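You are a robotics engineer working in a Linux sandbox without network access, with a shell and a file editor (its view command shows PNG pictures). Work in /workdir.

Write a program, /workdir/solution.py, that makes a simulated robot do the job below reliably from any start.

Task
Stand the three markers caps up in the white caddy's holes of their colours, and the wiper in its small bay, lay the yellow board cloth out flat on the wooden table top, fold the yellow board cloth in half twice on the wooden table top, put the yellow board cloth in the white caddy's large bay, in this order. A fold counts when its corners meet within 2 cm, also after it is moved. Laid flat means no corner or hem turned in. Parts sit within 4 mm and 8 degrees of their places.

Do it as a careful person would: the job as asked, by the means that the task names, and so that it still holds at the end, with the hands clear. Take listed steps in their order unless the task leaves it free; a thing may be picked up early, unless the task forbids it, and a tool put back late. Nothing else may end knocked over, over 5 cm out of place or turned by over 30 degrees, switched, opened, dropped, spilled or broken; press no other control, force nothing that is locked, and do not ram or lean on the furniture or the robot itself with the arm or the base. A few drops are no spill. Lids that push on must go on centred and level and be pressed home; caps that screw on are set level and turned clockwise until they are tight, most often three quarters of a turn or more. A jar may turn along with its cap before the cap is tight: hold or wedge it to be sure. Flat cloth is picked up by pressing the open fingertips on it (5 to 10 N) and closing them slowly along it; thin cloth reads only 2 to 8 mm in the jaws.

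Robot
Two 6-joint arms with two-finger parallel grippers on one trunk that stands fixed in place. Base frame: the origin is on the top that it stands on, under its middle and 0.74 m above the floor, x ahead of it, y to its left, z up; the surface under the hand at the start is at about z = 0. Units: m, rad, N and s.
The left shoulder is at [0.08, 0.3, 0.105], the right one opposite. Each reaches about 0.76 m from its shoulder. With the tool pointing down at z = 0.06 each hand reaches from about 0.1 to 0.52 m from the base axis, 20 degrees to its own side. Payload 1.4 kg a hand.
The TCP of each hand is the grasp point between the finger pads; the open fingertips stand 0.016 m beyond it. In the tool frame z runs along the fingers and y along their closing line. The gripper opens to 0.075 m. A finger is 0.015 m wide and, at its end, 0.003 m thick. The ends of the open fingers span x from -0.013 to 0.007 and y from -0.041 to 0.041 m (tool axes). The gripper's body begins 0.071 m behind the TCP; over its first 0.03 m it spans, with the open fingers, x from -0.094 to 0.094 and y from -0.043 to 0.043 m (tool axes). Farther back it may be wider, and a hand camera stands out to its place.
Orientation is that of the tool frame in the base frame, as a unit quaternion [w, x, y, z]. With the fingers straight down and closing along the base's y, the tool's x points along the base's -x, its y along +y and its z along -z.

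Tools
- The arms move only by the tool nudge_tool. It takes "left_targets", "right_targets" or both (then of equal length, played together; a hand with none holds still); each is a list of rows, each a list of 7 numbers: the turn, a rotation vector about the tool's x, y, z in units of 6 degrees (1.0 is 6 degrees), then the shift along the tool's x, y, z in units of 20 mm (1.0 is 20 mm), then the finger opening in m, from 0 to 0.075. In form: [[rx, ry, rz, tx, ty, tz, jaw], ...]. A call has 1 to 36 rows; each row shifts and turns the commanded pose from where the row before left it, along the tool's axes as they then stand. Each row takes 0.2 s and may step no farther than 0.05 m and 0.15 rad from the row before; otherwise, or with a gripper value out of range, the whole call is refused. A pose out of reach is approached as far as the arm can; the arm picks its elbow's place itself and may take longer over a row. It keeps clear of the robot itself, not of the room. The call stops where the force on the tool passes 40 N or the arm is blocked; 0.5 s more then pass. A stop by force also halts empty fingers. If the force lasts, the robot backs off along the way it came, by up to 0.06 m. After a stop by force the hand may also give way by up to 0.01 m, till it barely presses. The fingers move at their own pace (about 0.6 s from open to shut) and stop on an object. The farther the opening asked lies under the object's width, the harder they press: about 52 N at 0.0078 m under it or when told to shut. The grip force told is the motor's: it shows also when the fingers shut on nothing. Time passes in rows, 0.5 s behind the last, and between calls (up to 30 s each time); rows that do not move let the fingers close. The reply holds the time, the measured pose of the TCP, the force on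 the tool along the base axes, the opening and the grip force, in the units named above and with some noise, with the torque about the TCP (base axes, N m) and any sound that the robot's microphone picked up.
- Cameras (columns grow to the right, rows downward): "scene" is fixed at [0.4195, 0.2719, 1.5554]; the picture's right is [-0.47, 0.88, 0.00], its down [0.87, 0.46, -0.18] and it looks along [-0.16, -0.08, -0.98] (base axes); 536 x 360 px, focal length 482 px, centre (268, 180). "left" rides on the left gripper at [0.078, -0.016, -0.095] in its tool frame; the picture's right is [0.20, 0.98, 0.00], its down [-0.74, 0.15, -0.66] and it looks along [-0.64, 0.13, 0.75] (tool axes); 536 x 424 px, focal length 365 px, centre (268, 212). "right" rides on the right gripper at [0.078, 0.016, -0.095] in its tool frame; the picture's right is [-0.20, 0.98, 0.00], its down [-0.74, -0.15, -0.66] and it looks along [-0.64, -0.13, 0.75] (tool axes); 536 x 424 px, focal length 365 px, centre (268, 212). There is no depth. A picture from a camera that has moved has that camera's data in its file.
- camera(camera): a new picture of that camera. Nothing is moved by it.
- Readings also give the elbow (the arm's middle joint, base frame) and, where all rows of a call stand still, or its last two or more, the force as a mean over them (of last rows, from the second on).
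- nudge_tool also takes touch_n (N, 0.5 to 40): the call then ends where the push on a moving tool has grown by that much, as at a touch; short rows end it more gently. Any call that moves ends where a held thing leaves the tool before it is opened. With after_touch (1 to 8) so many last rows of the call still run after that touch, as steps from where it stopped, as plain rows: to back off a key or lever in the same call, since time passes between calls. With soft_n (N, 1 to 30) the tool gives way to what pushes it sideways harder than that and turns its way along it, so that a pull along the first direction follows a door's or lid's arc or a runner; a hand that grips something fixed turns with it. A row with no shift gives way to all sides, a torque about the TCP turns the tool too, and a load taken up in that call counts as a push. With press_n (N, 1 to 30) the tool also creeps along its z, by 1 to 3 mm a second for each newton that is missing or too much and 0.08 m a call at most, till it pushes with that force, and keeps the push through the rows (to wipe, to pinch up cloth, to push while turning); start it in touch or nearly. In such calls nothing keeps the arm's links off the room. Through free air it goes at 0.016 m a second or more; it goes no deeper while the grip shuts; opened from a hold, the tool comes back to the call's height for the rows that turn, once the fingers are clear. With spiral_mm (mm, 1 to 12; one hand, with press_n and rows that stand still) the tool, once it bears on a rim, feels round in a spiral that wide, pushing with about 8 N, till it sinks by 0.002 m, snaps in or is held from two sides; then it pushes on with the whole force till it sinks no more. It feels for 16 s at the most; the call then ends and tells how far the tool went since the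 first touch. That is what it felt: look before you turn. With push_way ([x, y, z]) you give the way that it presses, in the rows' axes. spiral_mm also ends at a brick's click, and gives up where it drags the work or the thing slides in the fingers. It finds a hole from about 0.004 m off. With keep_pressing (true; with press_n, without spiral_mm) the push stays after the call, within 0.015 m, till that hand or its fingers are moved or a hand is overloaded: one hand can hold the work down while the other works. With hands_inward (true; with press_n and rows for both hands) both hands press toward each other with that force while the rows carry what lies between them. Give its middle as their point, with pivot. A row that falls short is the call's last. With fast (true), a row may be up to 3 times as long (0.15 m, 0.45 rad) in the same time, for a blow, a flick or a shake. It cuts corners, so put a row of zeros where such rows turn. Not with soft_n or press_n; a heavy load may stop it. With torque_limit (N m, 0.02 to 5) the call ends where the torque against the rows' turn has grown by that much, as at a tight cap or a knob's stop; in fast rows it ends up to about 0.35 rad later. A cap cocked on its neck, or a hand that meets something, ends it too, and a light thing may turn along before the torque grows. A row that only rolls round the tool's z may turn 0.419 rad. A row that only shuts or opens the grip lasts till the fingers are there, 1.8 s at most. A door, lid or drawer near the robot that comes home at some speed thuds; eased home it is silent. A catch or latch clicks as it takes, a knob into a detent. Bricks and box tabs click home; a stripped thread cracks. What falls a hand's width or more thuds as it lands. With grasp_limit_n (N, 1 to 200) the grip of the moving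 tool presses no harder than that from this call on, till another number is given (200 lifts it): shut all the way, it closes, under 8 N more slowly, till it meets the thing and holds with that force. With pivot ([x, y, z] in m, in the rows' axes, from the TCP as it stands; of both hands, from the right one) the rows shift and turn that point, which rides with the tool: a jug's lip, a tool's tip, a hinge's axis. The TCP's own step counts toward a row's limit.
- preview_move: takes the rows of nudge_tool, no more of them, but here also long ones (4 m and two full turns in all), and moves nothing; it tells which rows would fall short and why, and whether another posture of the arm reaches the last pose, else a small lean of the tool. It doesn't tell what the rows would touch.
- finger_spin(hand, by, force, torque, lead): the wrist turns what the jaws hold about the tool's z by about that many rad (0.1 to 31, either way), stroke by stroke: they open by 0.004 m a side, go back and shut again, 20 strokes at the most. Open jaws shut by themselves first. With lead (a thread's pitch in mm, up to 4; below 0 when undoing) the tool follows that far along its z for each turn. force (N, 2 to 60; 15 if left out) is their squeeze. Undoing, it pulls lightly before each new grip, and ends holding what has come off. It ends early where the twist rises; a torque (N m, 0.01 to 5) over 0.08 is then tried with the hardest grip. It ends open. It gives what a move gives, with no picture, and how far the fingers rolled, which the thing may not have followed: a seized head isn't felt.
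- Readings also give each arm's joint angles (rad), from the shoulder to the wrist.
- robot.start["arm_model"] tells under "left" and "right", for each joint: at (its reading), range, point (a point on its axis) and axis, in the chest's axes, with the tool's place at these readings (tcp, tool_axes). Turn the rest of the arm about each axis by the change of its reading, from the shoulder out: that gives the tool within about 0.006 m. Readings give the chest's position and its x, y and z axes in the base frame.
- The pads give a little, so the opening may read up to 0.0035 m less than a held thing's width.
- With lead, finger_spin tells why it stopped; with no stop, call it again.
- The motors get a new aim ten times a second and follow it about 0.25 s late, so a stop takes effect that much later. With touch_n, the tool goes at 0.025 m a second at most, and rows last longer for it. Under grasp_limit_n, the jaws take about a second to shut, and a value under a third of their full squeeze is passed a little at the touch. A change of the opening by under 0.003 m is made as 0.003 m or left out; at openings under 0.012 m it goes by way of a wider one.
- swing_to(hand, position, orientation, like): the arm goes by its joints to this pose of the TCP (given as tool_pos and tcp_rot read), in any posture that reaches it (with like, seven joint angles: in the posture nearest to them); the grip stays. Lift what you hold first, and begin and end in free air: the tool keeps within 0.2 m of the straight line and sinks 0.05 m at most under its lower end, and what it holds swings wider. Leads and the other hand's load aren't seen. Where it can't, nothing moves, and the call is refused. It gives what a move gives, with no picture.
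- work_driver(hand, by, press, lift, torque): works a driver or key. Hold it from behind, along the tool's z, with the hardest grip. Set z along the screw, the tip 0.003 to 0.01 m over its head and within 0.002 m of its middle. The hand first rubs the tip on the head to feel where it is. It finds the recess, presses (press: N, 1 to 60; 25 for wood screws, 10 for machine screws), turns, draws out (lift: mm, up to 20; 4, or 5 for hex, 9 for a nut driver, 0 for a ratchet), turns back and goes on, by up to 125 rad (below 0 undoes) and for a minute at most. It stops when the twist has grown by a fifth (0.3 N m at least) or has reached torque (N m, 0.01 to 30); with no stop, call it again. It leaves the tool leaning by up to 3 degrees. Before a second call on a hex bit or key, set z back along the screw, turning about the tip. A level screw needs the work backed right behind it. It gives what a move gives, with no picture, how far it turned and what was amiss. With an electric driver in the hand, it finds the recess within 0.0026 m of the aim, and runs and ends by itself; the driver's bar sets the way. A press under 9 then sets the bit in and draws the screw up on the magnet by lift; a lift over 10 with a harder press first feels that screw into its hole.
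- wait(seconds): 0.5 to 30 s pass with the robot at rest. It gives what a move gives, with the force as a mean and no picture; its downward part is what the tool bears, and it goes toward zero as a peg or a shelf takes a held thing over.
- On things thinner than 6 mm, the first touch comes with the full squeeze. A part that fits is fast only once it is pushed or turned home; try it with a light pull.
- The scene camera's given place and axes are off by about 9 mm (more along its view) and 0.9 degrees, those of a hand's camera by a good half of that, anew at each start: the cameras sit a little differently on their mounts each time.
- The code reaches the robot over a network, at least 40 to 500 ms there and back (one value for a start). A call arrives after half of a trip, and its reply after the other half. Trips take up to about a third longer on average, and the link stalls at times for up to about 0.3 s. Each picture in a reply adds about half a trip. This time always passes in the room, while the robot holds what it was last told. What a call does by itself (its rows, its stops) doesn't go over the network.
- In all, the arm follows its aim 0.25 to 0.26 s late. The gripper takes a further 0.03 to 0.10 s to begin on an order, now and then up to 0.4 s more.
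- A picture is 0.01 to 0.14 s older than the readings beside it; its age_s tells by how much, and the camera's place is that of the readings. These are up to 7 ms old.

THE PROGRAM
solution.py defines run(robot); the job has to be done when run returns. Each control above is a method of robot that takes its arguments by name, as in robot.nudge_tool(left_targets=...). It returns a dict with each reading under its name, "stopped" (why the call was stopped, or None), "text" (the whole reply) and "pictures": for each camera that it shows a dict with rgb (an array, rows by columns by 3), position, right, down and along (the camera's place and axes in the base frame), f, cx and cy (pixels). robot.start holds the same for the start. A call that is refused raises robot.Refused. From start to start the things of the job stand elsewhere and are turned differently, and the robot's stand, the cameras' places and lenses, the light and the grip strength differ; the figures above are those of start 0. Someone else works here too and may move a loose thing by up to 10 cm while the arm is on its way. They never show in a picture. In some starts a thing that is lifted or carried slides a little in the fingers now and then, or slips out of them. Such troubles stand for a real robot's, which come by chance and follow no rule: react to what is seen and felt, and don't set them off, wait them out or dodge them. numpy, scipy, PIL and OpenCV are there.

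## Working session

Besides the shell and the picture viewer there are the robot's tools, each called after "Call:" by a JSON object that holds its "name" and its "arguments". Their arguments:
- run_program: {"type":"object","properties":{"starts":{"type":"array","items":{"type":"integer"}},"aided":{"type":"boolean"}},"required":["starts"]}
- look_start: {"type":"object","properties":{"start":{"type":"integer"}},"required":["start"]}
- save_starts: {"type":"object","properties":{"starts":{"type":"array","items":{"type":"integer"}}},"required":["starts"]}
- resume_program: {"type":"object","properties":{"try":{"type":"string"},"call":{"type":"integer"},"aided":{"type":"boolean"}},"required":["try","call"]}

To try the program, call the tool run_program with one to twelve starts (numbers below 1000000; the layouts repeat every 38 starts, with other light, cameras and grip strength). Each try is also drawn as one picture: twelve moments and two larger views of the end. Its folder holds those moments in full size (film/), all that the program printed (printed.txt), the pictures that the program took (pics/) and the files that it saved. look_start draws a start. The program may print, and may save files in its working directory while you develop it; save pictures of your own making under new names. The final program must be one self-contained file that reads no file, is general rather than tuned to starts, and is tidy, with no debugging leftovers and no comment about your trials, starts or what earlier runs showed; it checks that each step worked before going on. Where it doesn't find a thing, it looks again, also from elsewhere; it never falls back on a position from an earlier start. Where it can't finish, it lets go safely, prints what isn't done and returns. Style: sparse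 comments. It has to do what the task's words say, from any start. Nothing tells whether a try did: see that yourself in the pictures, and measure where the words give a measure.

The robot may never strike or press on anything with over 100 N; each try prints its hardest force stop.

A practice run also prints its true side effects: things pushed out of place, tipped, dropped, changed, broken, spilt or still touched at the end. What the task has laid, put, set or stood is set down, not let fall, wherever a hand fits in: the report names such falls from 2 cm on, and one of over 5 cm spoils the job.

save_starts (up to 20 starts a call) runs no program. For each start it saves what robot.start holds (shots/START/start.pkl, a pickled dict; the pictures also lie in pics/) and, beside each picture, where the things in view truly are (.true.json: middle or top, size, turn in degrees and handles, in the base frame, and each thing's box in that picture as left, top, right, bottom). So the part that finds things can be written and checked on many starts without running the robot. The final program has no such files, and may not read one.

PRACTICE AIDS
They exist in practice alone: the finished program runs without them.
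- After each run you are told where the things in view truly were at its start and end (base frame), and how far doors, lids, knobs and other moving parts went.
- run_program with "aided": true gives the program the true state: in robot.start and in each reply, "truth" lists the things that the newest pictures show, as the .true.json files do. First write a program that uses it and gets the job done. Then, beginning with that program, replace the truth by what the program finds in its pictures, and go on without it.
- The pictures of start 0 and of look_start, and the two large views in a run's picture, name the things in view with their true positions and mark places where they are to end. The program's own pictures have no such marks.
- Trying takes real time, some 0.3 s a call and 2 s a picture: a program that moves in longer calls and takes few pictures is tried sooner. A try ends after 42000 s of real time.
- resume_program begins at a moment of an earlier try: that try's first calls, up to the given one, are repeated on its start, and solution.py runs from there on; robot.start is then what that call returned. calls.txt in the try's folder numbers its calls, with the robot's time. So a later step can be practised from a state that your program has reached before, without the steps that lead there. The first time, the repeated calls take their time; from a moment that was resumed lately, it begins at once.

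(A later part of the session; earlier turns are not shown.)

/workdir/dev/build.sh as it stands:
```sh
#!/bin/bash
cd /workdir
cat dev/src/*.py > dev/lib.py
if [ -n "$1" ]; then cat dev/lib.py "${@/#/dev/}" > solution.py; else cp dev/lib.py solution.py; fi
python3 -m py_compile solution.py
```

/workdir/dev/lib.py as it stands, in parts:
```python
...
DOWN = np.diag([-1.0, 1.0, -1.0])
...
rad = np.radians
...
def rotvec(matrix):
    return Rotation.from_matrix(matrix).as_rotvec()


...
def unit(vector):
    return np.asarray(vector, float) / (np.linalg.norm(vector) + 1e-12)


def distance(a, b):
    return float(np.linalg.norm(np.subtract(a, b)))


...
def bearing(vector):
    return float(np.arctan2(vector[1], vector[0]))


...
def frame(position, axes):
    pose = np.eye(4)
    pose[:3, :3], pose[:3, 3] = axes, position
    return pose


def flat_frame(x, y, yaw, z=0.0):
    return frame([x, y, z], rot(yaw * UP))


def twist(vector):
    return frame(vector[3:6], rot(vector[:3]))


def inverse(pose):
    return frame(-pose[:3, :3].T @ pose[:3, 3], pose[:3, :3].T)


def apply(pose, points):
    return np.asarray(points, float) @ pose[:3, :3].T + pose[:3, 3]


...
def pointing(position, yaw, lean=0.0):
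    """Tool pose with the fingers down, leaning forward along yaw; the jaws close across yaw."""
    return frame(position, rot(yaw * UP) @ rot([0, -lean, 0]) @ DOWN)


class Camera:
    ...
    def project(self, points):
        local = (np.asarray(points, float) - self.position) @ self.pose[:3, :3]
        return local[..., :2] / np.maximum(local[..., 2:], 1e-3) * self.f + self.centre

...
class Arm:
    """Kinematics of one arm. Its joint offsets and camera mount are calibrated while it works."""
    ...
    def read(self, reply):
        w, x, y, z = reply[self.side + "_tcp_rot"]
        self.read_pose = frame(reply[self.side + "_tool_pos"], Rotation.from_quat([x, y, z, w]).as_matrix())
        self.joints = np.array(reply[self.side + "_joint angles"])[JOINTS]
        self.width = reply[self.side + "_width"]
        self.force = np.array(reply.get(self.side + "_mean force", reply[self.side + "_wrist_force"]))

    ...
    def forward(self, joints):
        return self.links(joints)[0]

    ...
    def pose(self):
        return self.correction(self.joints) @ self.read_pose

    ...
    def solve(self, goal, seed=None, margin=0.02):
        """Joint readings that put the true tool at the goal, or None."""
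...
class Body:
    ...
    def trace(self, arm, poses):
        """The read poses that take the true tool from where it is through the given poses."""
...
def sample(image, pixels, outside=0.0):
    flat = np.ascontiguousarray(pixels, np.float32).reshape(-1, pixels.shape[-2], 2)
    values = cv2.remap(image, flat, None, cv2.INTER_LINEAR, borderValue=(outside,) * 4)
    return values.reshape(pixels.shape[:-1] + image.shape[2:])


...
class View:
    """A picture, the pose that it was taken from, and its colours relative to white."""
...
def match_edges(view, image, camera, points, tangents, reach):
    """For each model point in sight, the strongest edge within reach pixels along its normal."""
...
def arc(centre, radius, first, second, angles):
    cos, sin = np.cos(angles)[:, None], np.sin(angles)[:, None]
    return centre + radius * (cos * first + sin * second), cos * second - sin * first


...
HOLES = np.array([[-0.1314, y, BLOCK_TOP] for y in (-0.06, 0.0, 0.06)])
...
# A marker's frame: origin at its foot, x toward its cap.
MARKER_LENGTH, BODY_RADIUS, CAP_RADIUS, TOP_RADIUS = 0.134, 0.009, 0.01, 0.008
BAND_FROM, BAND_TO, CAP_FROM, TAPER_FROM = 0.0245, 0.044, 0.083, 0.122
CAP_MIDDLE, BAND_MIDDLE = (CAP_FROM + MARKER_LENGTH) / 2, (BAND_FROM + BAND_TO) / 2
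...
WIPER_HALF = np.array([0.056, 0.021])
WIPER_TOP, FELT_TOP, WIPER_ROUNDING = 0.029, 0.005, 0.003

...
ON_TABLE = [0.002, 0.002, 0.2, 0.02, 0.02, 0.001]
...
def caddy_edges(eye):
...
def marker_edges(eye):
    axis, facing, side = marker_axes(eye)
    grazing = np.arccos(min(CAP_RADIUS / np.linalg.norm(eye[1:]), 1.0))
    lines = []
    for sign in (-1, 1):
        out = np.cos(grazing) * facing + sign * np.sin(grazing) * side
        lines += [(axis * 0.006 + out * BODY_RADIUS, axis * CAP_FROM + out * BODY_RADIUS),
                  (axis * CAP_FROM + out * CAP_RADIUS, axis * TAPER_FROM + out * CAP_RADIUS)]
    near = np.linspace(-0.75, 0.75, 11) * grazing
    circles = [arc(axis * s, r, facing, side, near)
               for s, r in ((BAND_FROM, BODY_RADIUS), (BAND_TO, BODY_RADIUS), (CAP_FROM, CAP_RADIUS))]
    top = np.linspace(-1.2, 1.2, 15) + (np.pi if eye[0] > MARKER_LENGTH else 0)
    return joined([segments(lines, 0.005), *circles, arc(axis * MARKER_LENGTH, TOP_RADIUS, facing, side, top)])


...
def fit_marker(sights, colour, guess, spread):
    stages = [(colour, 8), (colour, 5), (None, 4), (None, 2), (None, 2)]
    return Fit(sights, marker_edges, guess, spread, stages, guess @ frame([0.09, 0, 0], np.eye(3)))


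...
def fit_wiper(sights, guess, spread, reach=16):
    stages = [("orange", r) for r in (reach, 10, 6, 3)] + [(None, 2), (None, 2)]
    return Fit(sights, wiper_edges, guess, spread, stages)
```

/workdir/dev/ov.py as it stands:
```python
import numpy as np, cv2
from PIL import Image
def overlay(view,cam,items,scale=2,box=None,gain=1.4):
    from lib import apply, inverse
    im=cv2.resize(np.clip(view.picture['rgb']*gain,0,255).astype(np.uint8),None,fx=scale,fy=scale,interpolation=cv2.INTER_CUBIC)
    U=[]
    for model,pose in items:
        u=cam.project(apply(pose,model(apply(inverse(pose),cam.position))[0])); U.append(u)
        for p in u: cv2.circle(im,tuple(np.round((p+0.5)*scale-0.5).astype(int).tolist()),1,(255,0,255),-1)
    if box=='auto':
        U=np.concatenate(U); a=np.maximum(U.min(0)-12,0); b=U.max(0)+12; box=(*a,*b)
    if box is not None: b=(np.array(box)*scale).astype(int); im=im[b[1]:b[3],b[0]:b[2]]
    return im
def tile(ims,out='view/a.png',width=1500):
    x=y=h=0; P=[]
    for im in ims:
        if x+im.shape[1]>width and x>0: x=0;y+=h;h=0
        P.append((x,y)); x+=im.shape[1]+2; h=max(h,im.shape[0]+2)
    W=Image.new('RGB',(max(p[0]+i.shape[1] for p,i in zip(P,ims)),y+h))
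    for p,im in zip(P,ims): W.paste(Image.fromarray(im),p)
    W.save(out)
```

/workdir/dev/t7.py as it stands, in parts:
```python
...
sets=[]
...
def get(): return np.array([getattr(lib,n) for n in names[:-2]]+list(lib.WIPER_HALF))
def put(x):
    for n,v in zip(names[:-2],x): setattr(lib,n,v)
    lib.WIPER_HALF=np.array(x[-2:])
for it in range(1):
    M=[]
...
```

View /workdir/view/a.png

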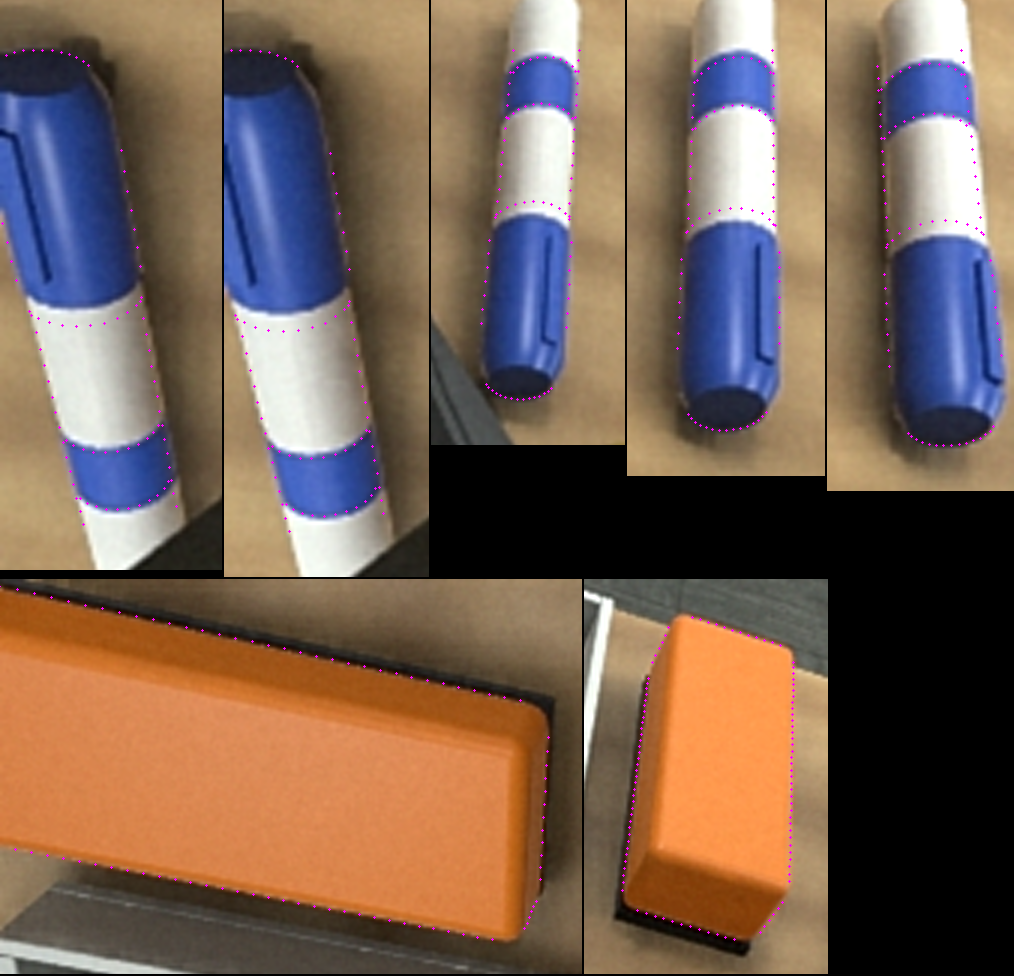

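```bash
cd /workdir; python3 - <<'E'
s=open('dev/t7.py').read()
s=s[:s.index('for it in range(1)')]
s+='''
lib.CAP_FROM=0.0875; lib.BAND_FROM=0.0255; lib.BAND_TO=0.0455
for i,(S,c,G,t) in enumerate(sets):
    if c!='w': sets[i][2]=G@frame([0.067,0,0],np.eye(3))@twist([0,0,rad(-2),0,0,0])@frame([-0.067,0,0],np.eye(3))
D=pickle.load(open('shots/3/start.pkl','rb'))
for it in range(5):
    M=[]
    for j,e in enumerate(sets):
        S,c,G,t=e
        f=fit_wiper(S,G,ON_TABLE) if c=='w' else fit_marker(S,c,G,[1e-4,0.0005,0.1,0.01,0.01,0.0001]); e[2]=f.pose
        if it==4: print(c,f.count,round(f.share,2),apply(f.pose,[0 if c=='w' else 0.067,0,0]),t['centre'],np.degrees(bearing(f.pose[:3,0])).round(1),t['yaw'],np.degrees(f.pose[2,0]).round(2))
        mod=wiper_edges if c=='w' else marker_edges
        for v,cam in S:
            eye=apply(inverse(f.pose),cam.position); P,Tn=mod(eye)
            good,u,n,_=match_edges(v,v.log,cam,apply(f.pose,P),Tn@f.pose[:3,:3].T,3)
            if good.sum()>15: M.append((mod,eye,cam,j,good,u,n,len(P)))
    x0=get(); n0=len(x0)
    def res(x):
        put(x0+x[:n0]*1e-3); o=[x[:n0]*0.1,x[n0:]*np.tile([10,0.3,0.05,0.05,0.05,3],len(sets))]
        for mod,eye,cam,j,good,u,n,N in M:
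            P=mod(eye)[0]
            o.append(((cam.project(apply(sets[j][2]@twist(x[n0+6*j:n0+6*j+6]*1e-3),P))-u)*n).sum(1)[good] if len(P)==N else np.zeros(good.sum()))
        return np.concatenate(o)
    x=np.zeros(n0+6*len(sets)); r0=res(x); Jm=np.array([res(x+0.002*e)-r0 for e in np.eye(len(x))]).T/0.002
    for k in range(8):
        r=r0+Jm@x; w=1/(1+(r/0.6)**2); w[:len(x)]=1; x=x-np.linalg.solve(Jm.T*w@Jm,Jm.T*w@r)
    put(x0+x[:n0]*1e-3); print(dict(zip(names,get().round(5).tolist())))
    for j,e in enumerate(sets): e[2]=e[2]@twist(x[n0+6*j:n0+6*j+6]*1e-3)
'''
open('dev/t7.py','w').write(s)
E
python3 dev/t7.py
```

```text
3 15
4 15
1 8
{'BODY_RADIUS': 0.00928, 'CAP_RADIUS': 0.00924, 'TOP_RADIUS': 0.00671, 'BAND_FROM': 0.03103, 'BAND_TO': 0.04962, 'CAP_FROM': 0.08793, 'FELT_TOP': 0.005, 'WIPER_ROUNDING': 0.003, 'WIPER_TOP': 0.029, 'wx': 0.056, 'wy': 0.021}
{'BODY_RADIUS': 0.00932, 'CAP_RADIUS': 0.00907, 'TOP_RADIUS': 0.00656, 'BAND_FROM': 0.03147, 'BAND_TO': 0.04995, 'CAP_FROM': 0.08793, 'FELT_TOP': 0.005, 'WIPER_ROUNDING': 0.003, 'WIPER_TOP': 0.029, 'wx': 0.056, 'wy': 0.021}
{'BODY_RADIUS': 0.00932, 'CAP_RADIUS': 0.00904, 'TOP_RADIUS': 0.00658, 'BAND_FROM': 0.03149, 'BAND_TO': 0.04998, 'CAP_FROM': 0.08791, 'FELT_TOP': 0.005, 'WIPER_ROUNDING': 0.003, 'WIPER_TOP': 0.029, 'wx': 0.056, 'wy': 0.021}
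{'BODY_RADIUS': 0.00932, 'CAP_RADIUS': 0.00903, 'TOP_RADIUS': 0.00658, 'BAND_FROM': 0.03148, 'BAND_TO': 0.04998, 'CAP_FROM': 0.08789, 'FELT_TOP': 0.005, 'WIPER_ROUNDING': 0.003, 'WIPER_TOP': 0.029, 'wx': 0.056, 'wy': 0.021}
red 0 0.0 [0.311 0.286 0.009] [0.311, 0.286, 0.01] 173.0 88.0 0.0
green 220 0.94 [0.4004 0.3792 0.0094] [0.401, 0.379, 0.01] 166.4 79.0 0.23
blue 621 0.94 [0.3857 0.4592 0.0096] [0.386, 0.459, 0.01] 177.5 90.0 0.21
w 830 0.86 [ 0.4059  0.5265 -0.0005] [0.406, 0.526, 0.015] -179.6 -180.0 0.08
red 273 0.9 [0.3925 0.3883 0.0084] [0.392, 0.389, 0.01] 177.7 90.0 -0.09
green 0 0.0 [0.328 0.244 0.009] [0.328, 0.244, 0.01] -144.0 131.0 0.0
blue 177 0.92 [0.3645 0.3426 0.0085] [0.364, 0.343, 0.01] -176.9 95.0 -0.13
w 935 0.85 [ 0.3844  0.5272 -0.0007] [0.385, 0.527, 0.015] 176.5 177.0 0.32
red 0 0.0 [0.383 0.388 0.009] [0.383, 0.388, 0.01] 173.0 88.0 0.0
green 0 0.0 [0.388 0.323 0.009] [0.388, 0.323, 0.01] -167.0 108.0 0.0
blue 166 0.92 [0.4105 0.4479 0.0095] [0.411, 0.447, 0.01] 176.9 89.0 0.28
w 431 0.86 [ 0.3553  0.5162 -0.0005] [0.356, 0.516, 0.015] 165.6 166.0 0.05
{'BODY_RADIUS': 0.00932, 'CAP_RADIUS': 0.00901, 'TOP_RADIUS': 0.00659, 'BAND_FROM': 0.03148, 'BAND_TO': 0.04998, 'CAP_FROM': 0.08788, 'FELT_TOP': 0.005, 'WIPER_ROUNDING': 0.00301, 'WIPER_TOP': 0.029, 'wx': 0.056, 'wy': 0.021}
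```

```bash
cd /workdir; python3 - <<'E'
s=open('dev/src/d_things.py').read()
s=s.replace("MARKER_LENGTH, BODY_RADIUS, CAP_RADIUS, TOP_RADIUS = 0.134, 0.009, 0.01, 0.008","MARKER_LENGTH, MARKER_RADIUS, TOP_RADIUS = 0.134, 0.0092, 0.0066")
s=s.replace("0.0245, 0.044, 0.083, 0.122","0.0315, 0.05, 0.088, 0.122")
s=s.replace("""        out = np.cos(grazing) * facing + sign * np.sin(grazing) * side
        lines += [(axis * 0.006 + out * BODY_RADIUS, axis * CAP_FROM + out * BODY_RADIUS),
                  (axis * CAP_FROM + out * CAP_RADIUS, axis * TAPER_FROM + out * CAP_RADIUS)]
""","""        out = MARKER_RADIUS * (np.cos(grazing) * facing + sign * np.sin(grazing) * side)
        lines.append((axis * 0.006 + out, axis * TAPER_FROM + out))
""").replace("""    circles = [arc(axis * s, r, facing, side, near)
               for s, r in ((BAND_FROM, BODY_RADIUS), (BAND_TO, BODY_RADIUS), (CAP_FROM, CAP_RADIUS))]
""","""    circles = [arc(axis * s, MARKER_RADIUS, facing, side, near) for s in (BAND_FROM, BAND_TO, CAP_FROM)]
""").replace("BODY_RADIUS","MARKER_RADIUS").replace("CAP_RADIUS","MARKER_RADIUS").replace("WIPER_TOP, FELT_TOP, WIPER_ROUNDING = 0.029, 0.005, 0.003","WIPER_TOP, FELT_TOP, WIPER_ROUNDING = 0.0286, 0.0046, 0.003")
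open('dev/src/d_things.py','w').write(s)
E
dev/build.sh
cat > dev/t8.py <<'E'
import sys,pickle,json,time; sys.path.insert(0,'dev')
from lib import *
np.set_printoptions(precision=3,suppress=True,linewidth=200)
d=pickle.load(open('shots/0/start.pkl','rb')); L=Arm('left',d); v=View(d['pictures']['left'],L); pic=v.picture
clear=cv2.erode(np.pad(v.clear,30),np.ones((51,51)))[30:-30,30:-30]
C=flat_frame(0.303,0.665,0); rs=np.random.RandomState(0); c=[]
PROBE=np.array([(0,s*0.04,0.016) for s in(-1,1)]+[(a*0.094,s*0.043,-0.071) for a in(-1,1) for s in(-1,1)]+[(0.1,0,-0.08),(-0.085,0,-0.13)])
rings=apply(C,HOLES)
for i in range(150000):
    q=np.array([rs.uniform(-1.9,0.3),rs.uniform(-0.3,1.2),rs.uniform(0.7,2.5),rs.uniform(0.0,1.45),rs.uniform(0.35,2.8),rs.uniform(-1.9,1.9)])
    T=L.forward(q); cam=Camera(T@L.mount,pic)
    if not 0.16<distance(cam.position,rings[1])<0.36: continue
    if sample(clear,cam.project(rings)).min()<1: continue
    P=apply(T,PROBE)
    if P[:,2].min()<0.105 or P[:,0].min()<-0.04 or P[:,1].max()>0.80: continue
    el=np.degrees(np.arcsin(unit(cam.position-rings[1])[2]))
    if el<35: continue
    E=apply(C,caddy_edges(apply(inverse(C),cam.position))[0]); fr=(sample(v.clear,cam.project(E))>0.9).mean()
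    if fr<0.6: continue
    c.append((q,T,fr,el))
print(len(c))
def jac(q):
    T0=L.forward(q)@L.mount; Jm=[]
    for e in np.eye(15)*1e-4:
        T=flat_frame(0.303+e[12],0.665+e[13],e[14])@inverse(C); T=inverse(T)@L.forward(q+e[:6])@twist(e[6:12])@L.mount
        Jm.append(np.r_[rotvec(T[:3,:3]@T0[:3,:3].T)/0.003,(T[:3,3]-T0[:3,3])/0.001]/1e-4)
    return np.array(Jm).T
Js=[jac(x[0]) for x in c]; H0=np.diag(1/np.r_[[.03]*6,[.008]*3,[.001]*3,[.05]*3]**2); H0[0,0]=1e8
work=[L.solve(pointing(p,y,l)) for p,y,l in (([.35,.3,.02],0,.3),([.35,.5,.03],0,0),([.2,.1,.02],-1,0),([.45,.1,.02],-1.5,0),([.45,.35,.02],1.5,0))]
W=np.vstack([jac(q) for q in work])
sel=[]
for k in range(7):
    H=H0+sum(Js[i].T@Js[i] for i in sel)
    sc=[np.trace(W@np.linalg.solve(H+J.T@J,W.T)) for J in Js]; sel.append(int(np.argmin(sc))); print(k,np.sqrt(min(sc)/len(W)))
for i in sorted(sel,key=lambda i:c[i][0][5]):
    q,T,fr,el=c[i]; T=inverse(C)@T; print(q,T[:3,3],Rotation.from_matrix(T[:3,:3]@DOWN).as_euler('ZYX',degrees=True).round(),round(fr,2),round(el))
E
time python3 dev/t8.py
```

```text
211
0 4.31749917068839
1 1.3606820826830521
2 1.0403388575942087
3 0.8797726192629528
4 0.7773418740555053
5 0.7063662978745721
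6 0.6543440062251467
[-0.252 -0.281  2.334  0.667  2.73  -1.474] [-0.064 -0.143  0.205] [-26.  52.  53.] 0.97 48
[-1.173  0.299  1.356  1.326  1.479 -1.357] [-0.122 -0.007  0.155] [-11.  -7.   8.] 0.8 65
[-0.15  -0.134  2.216  1.143  2.728 -0.724] [-0.084 -0.175  0.188] [-12.  42.  58.] 0.98 40
[-0.506  0.118  1.736  1.358  2.152 -0.199] [-0.076 -0.16   0.152] [19. 10. 32.] 0.96 37
[-1.855  0.279  1.673  1.161  0.634  0.232] [-0.194 -0.034  0.158] [114.   9. -53.] 0.63 51
[-1.149  0.501  1.172  1.385  1.711  0.683] [-0.083 -0.017  0.127] [105.  -9.   3.] 0.61 49
[-1.809 -0.283  1.95   0.826  1.031  1.761] [-0.2   -0.025  0.245] [-177.   31.  -37.] 0.62 75
real	0m34.034s
user	0m33.682s
sys	0m0.135s
```

```bash
cd /workdir && ls . dev dev/src runs && wc -l dev/src/* && cat dev/build.sh
```

```text
.:
__pycache__
dev
pics
runs
shots
solution.py
start0
view

dev:
build.sh
edge.py
exp_cal.py
exp_grasp.py
geo1.py
geo2.py
geo3.py
kin.py
lib.py
mont.py
ov.py
poses.pkl
poses2.pkl
sheet.py
src
t1.py
t2.py
t3.py
t4.py
t5.py
t6.py
t7.py
t8.py

dev/src:
a_base.py
b_motion.py
c_vision.py
d_things.py

runs:
003_start3
004_start0
005_start1
005_start3
005_start4
006_start3
007_start3
  187 dev/src/a_base.py
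   90 dev/src/b_motion.py
  218 dev/src/c_vision.py
  200 dev/src/d_things.py
  695 total
#!/bin/bash
cd /workdir
cat dev/src/*.py > dev/lib.py
if [ -n "$1" ]; then cat dev/lib.py "${@/#/dev/}" > solution.py; else cp dev/lib.py solution.py; fi
python3 -m py_compile solution.py
```

```bash
cd /workdir && cat dev/src/a_base.py dev/src/b_motion.py
```

```text
"""Tidies markers, a wiper and a board cloth into a caddy with a two-armed robot."""
import cv2
import numpy as np
from scipy import ndimage
from scipy.optimize import least_squares
from scipy.spatial.transform import Rotation

UP = np.array([0.0, 0.0, 1.0])
DOWN = np.diag([-1.0, 1.0, -1.0])
JOINTS = [0, 1, 3, 4, 5, 6]
JAW_OPEN = 0.075
TIP = 0.016
rad = np.radians


class Failed(Exception):
    """A step could not be done."""


def rot(vector):
    return cv2.Rodrigues(np.array(vector, float))[0]


def rotvec(matrix):
    return Rotation.from_matrix(matrix).as_rotvec()


def nearest_rotation(matrix):
    u, _, v = np.linalg.svd(matrix)
    return u @ v


def unit(vector):
    return np.asarray(vector, float) / (np.linalg.norm(vector) + 1e-12)


def distance(a, b):
    return float(np.linalg.norm(np.subtract(a, b)))


def wrap(angle, period=2 * np.pi):
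    return (angle + period / 2) % period - period / 2


def bearing(vector):
    return float(np.arctan2(vector[1], vector[0]))


def heading(angle):
    return np.array([np.cos(angle), np.sin(angle), 0.0])


def at_height(point, z):
    return np.array([point[0], point[1], z], float)


def frame(position, axes):
    pose = np.eye(4)
    pose[:3, :3], pose[:3, 3] = axes, position
    return pose


def flat_frame(x, y, yaw, z=0.0):
    return frame([x, y, z], rot(yaw * UP))


def twist(vector):
    return frame(vector[3:6], rot(vector[:3]))


def inverse(pose):
    return frame(-pose[:3, :3].T @ pose[:3, 3], pose[:3, :3].T)


def apply(pose, points):
    return np.asarray(points, float) @ pose[:3, :3].T + pose[:3, 3]


def shifted(pose, shift):
    return frame(pose[:3, 3] + shift, pose[:3, :3])


def blend(a, b, share):
    turn = rotvec(a[:3, :3].T @ b[:3, :3])
    return frame(a[:3, 3] + share * (b[:3, 3] - a[:3, 3]), a[:3, :3] @ rot(share * turn))


def pointing(position, yaw, lean=0.0):
    """Tool pose with the fingers down, leaning forward along yaw; the jaws close across yaw."""
    return frame(position, rot(yaw * UP) @ rot([0, -lean, 0]) @ DOWN)


class Camera:
    def __init__(self, pose, picture):
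        self.pose, self.f = pose, picture["f"]
        self.centre = np.array([picture["cx"], picture["cy"]]) - 0.5
        self.position = pose[:3, 3]

    def project(self, points):
        local = (np.asarray(points, float) - self.position) @ self.pose[:3, :3]
        return local[..., :2] / np.maximum(local[..., 2:], 1e-3) * self.f + self.centre

    def on_plane(self, pixels, z):
        flat = (np.asarray(pixels, float) - self.centre) / self.f
        rays = np.concatenate([flat, np.ones_like(flat[..., :1])], -1) @ self.pose[:3, :3].T
        return self.position + rays * (z - self.position[2]) / np.minimum(rays[..., 2:], -1e-3)


def given_pose(picture):
    axes = np.array([picture["right"], picture["down"], picture["along"]]).T
    return frame(picture["position"], nearest_rotation(axes))


class Arm:
    """Kinematics of one arm. Its joint offsets and camera mount are calibrated while it works."""

    def __init__(self, side, start):
        model, chest = start["arm_model"][side], np.array(start["chest position"])
        self.side = side
        self.at = np.array(model["at"])[JOINTS]
        self.limits = np.array(model["range"])[JOINTS]
        self.points = np.array(model["point"])[JOINTS] + chest
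        self.axes = np.array([unit(a) for a in np.array(model["axis"])[JOINTS]])
        self.home = frame(model["tcp"] + chest, nearest_rotation(np.array(model["tool_axes"]).T))
        self.base = at_height(self.points[0], 0.0)
        self.offsets = np.zeros(6)
        self.jaw = start[side + "_width"]
        self.read(start)
        self.given_mount = inverse(self.read_pose) @ given_pose(start["pictures"][side])
        self.mount = self.given_mount

    def read(self, reply):
        w, x, y, z = reply[self.side + "_tcp_rot"]
        self.read_pose = frame(reply[self.side + "_tool_pos"], Rotation.from_quat([x, y, z, w]).as_matrix())
        self.joints = np.array(reply[self.side + "_joint angles"])[JOINTS]
        self.width = reply[self.side + "_width"]
        self.force = np.array(reply.get(self.side + "_mean force", reply[self.side + "_wrist_force"]))

    def links(self, joints):
        pose, points, axes = np.eye(4), [], []
        for point, axis, angle in zip(self.points, self.axes, joints - self.at):
            points.append(apply(pose, point))
            axes.append(pose[:3, :3] @ axis)
            turn = rot(axis * angle)
            pose = pose @ frame(point - turn @ point, turn)
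        return pose @ self.home, np.array(points), np.array(axes)

    def forward(self, joints):
        return self.links(joints)[0]

    def correction(self, joints, offsets=None):
        offsets = self.offsets if offsets is None else offsets
        return self.forward(joints + offsets) @ inverse(self.forward(joints))

    @property
    def pose(self):
        return self.correction(self.joints) @ self.read_pose

    @property
    def position(self):
        return self.pose[:3, 3]

    def solve(self, goal, seed=None, margin=0.02):
        """Joint readings that put the true tool at the goal, or None."""
        if seed is None:
            toward = bearing(goal[:3, 3] - self.base) * self.axes[0, 2]
            seed = [toward, 0.5, 1.4, 1.2, 1.57, 0.0]
        joints = np.array(seed, float)
        for _ in range(40):
            pose, points, axes = self.links(joints + self.offsets)
            error = np.r_[goal[:3, 3] - pose[:3, 3], 0.3 * rotvec(goal[:3, :3] @ pose[:3, :3].T)]
            if np.linalg.norm(error) < 1e-4:
                return joints
            jacobian = np.c_[np.cross(axes, pose[:3, 3] - points), 0.3 * axes].T
            step = np.linalg.solve(jacobian.T @ jacobian + 2e-5 * np.eye(6), jacobian.T @ error)
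            step *= min(1.0, 0.5 / np.abs(step).max())
            joints = np.clip(joints + step, self.limits[:, 0] + margin, self.limits[:, 1] - margin)
        return None

    def within_reach(self, goal, margin=0.05):
        """The goal, leaning away from the arm's base (or back) by as little as it takes to reach it."""
        across = np.cross(unit(at_height(goal[:3, 3], 0.0) - self.base), UP)
        for lean in rad([0, 4, 8, 12, 16, 20, -8, 25, 30, -16, 36, 42, 50, 60, 70]):
            pose = frame(goal[:3, 3], rot(across * lean) @ goal[:3, :3])
            if self.solve(pose, margin=margin) is not None:
                return pose
        raise Failed(f"the {self.side} hand cannot reach {np.round(goal[:3, 3], 2)}")


class Body:
    """Moves the arms through true poses and keeps their readings."""

    def __init__(self, robot):
        self.robot = robot
        self.left, self.right = Arm("left", robot.start), Arm("right", robot.start)
        self.reply = robot.start

    def call(self, tool, **arguments):
        reply = getattr(self.robot, tool)(**arguments)
        if "clock" in reply:
            self.reply = reply
            self.left.read(reply)
            self.right.read(reply)
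        return reply

    def picture(self, name):
        return self.call("camera", camera=name)["pictures"][name]

    def play(self, paths, **options):
        """Runs paths of read poses, one row a pose. Returns why it stopped early, or None."""
        rows = {}
        for arm, path in paths.items():
            steps = [inverse(a) @ b for a, b in zip([arm.read_pose] + path, path)]
            rows[arm.side + "_targets"] = [
                [*map(float, rotvec(s[:3, :3]) / rad(6)), *map(float, s[:3, 3] / 0.02), float(arm.jaw)] for s in steps]
        for first in range(0, len(next(iter(rows.values()))), 36):
            stopped = self.call("nudge_tool", **{k: v[first:first + 36] for k, v in rows.items()}, **options)["stopped"]
            if stopped:
                return stopped
        return None

    def pace(self, curves, speed, spin=0.6):
        """Cuts curves (equal lists of read poses, one for each arm) into rows that start and end softly."""
        cost = np.zeros(len(next(iter(curves.values()))) - 1)
        for curve in curves.values():
            cost = np.maximum(cost, [max(distance(a[:3, 3], b[:3, 3]) / speed,
                                         np.linalg.norm(rotvec(a[:3, :3].T @ b[:3, :3])) / spin, 1e-6)
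                                     for a, b in zip(curve, curve[1:])])
        times = np.r_[0, np.cumsum(cost)]
        count = int(np.ceil(times[-1] / 0.2))
        weights = np.ones(count + 1 if count > 1 else 1)
        weights[[0, -1]] = 0.5
        marks = np.interp(np.cumsum(weights) / weights.sum() * times[-1], times, np.arange(len(times)))
        indices = np.minimum(marks.astype(int), len(cost) - 1)
        return {arm: [blend(curve[i], curve[i + 1], m - i) for i, m in zip(indices, marks)]
                for arm, curve in curves.items()}

    def trace(self, arm, poses):
        """The read poses that take the true tool from where it is through the given poses."""
        joints, curve = arm.joints, [arm.read_pose]
        for pose in poses:
            solved = arm.solve(pose, joints, margin=-0.03)
            if solved is None:
                raise Failed(f"the {arm.side} hand cannot reach {np.round(pose[:3, 3], 2)}")
            joints = solved
            curve.append(arm.forward(joints))
        return curve

    def glide(self, routes, speed=0.15, **options):
        """Straight lines through the true poses of each arm's route."""
        curves = {}
        for arm, route in routes.items():
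            legs = zip([arm.pose] + route, route)
            count = 4 if len(route) < 4 else 1
            curves[arm] = self.trace(arm, [blend(a, b, (k + 1) / count) for a, b in legs for k in range(count)])
        return self.play(self.pace(curves, speed), **options)

    def go(self, arm, *route, speed=0.15, **options):
        return self.glide({arm: list(route)}, speed, **options)

    def swing(self, goals, speed=0.22):
        """Straight in joint space to each arm's joint readings."""
        curves = {arm: [arm.read_pose] + [arm.forward(arm.joints + (goal - arm.joints) * s)
                                          for s in np.linspace(0, 1, 13)[1:]] for arm, goal in goals.items()}
        return self.play(self.pace(curves, speed, 0.68))

    def settle(self, arm, goal, tolerance=0.001, tries=3):
        for _ in range(tries):
            error = inverse(arm.pose) @ goal
            if np.linalg.norm(error[:3, 3]) < tolerance and np.linalg.norm(rotvec(error[:3, :3])) < 12 * tolerance:
                break
            self.go(arm, goal)

    def grip(self, jaws, rows=1, **options):
        for arm, jaw in jaws.items():
            arm.jaw = jaw
        return self.play({arm: [arm.read_pose] * rows for arm in jaws}, **options)
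```

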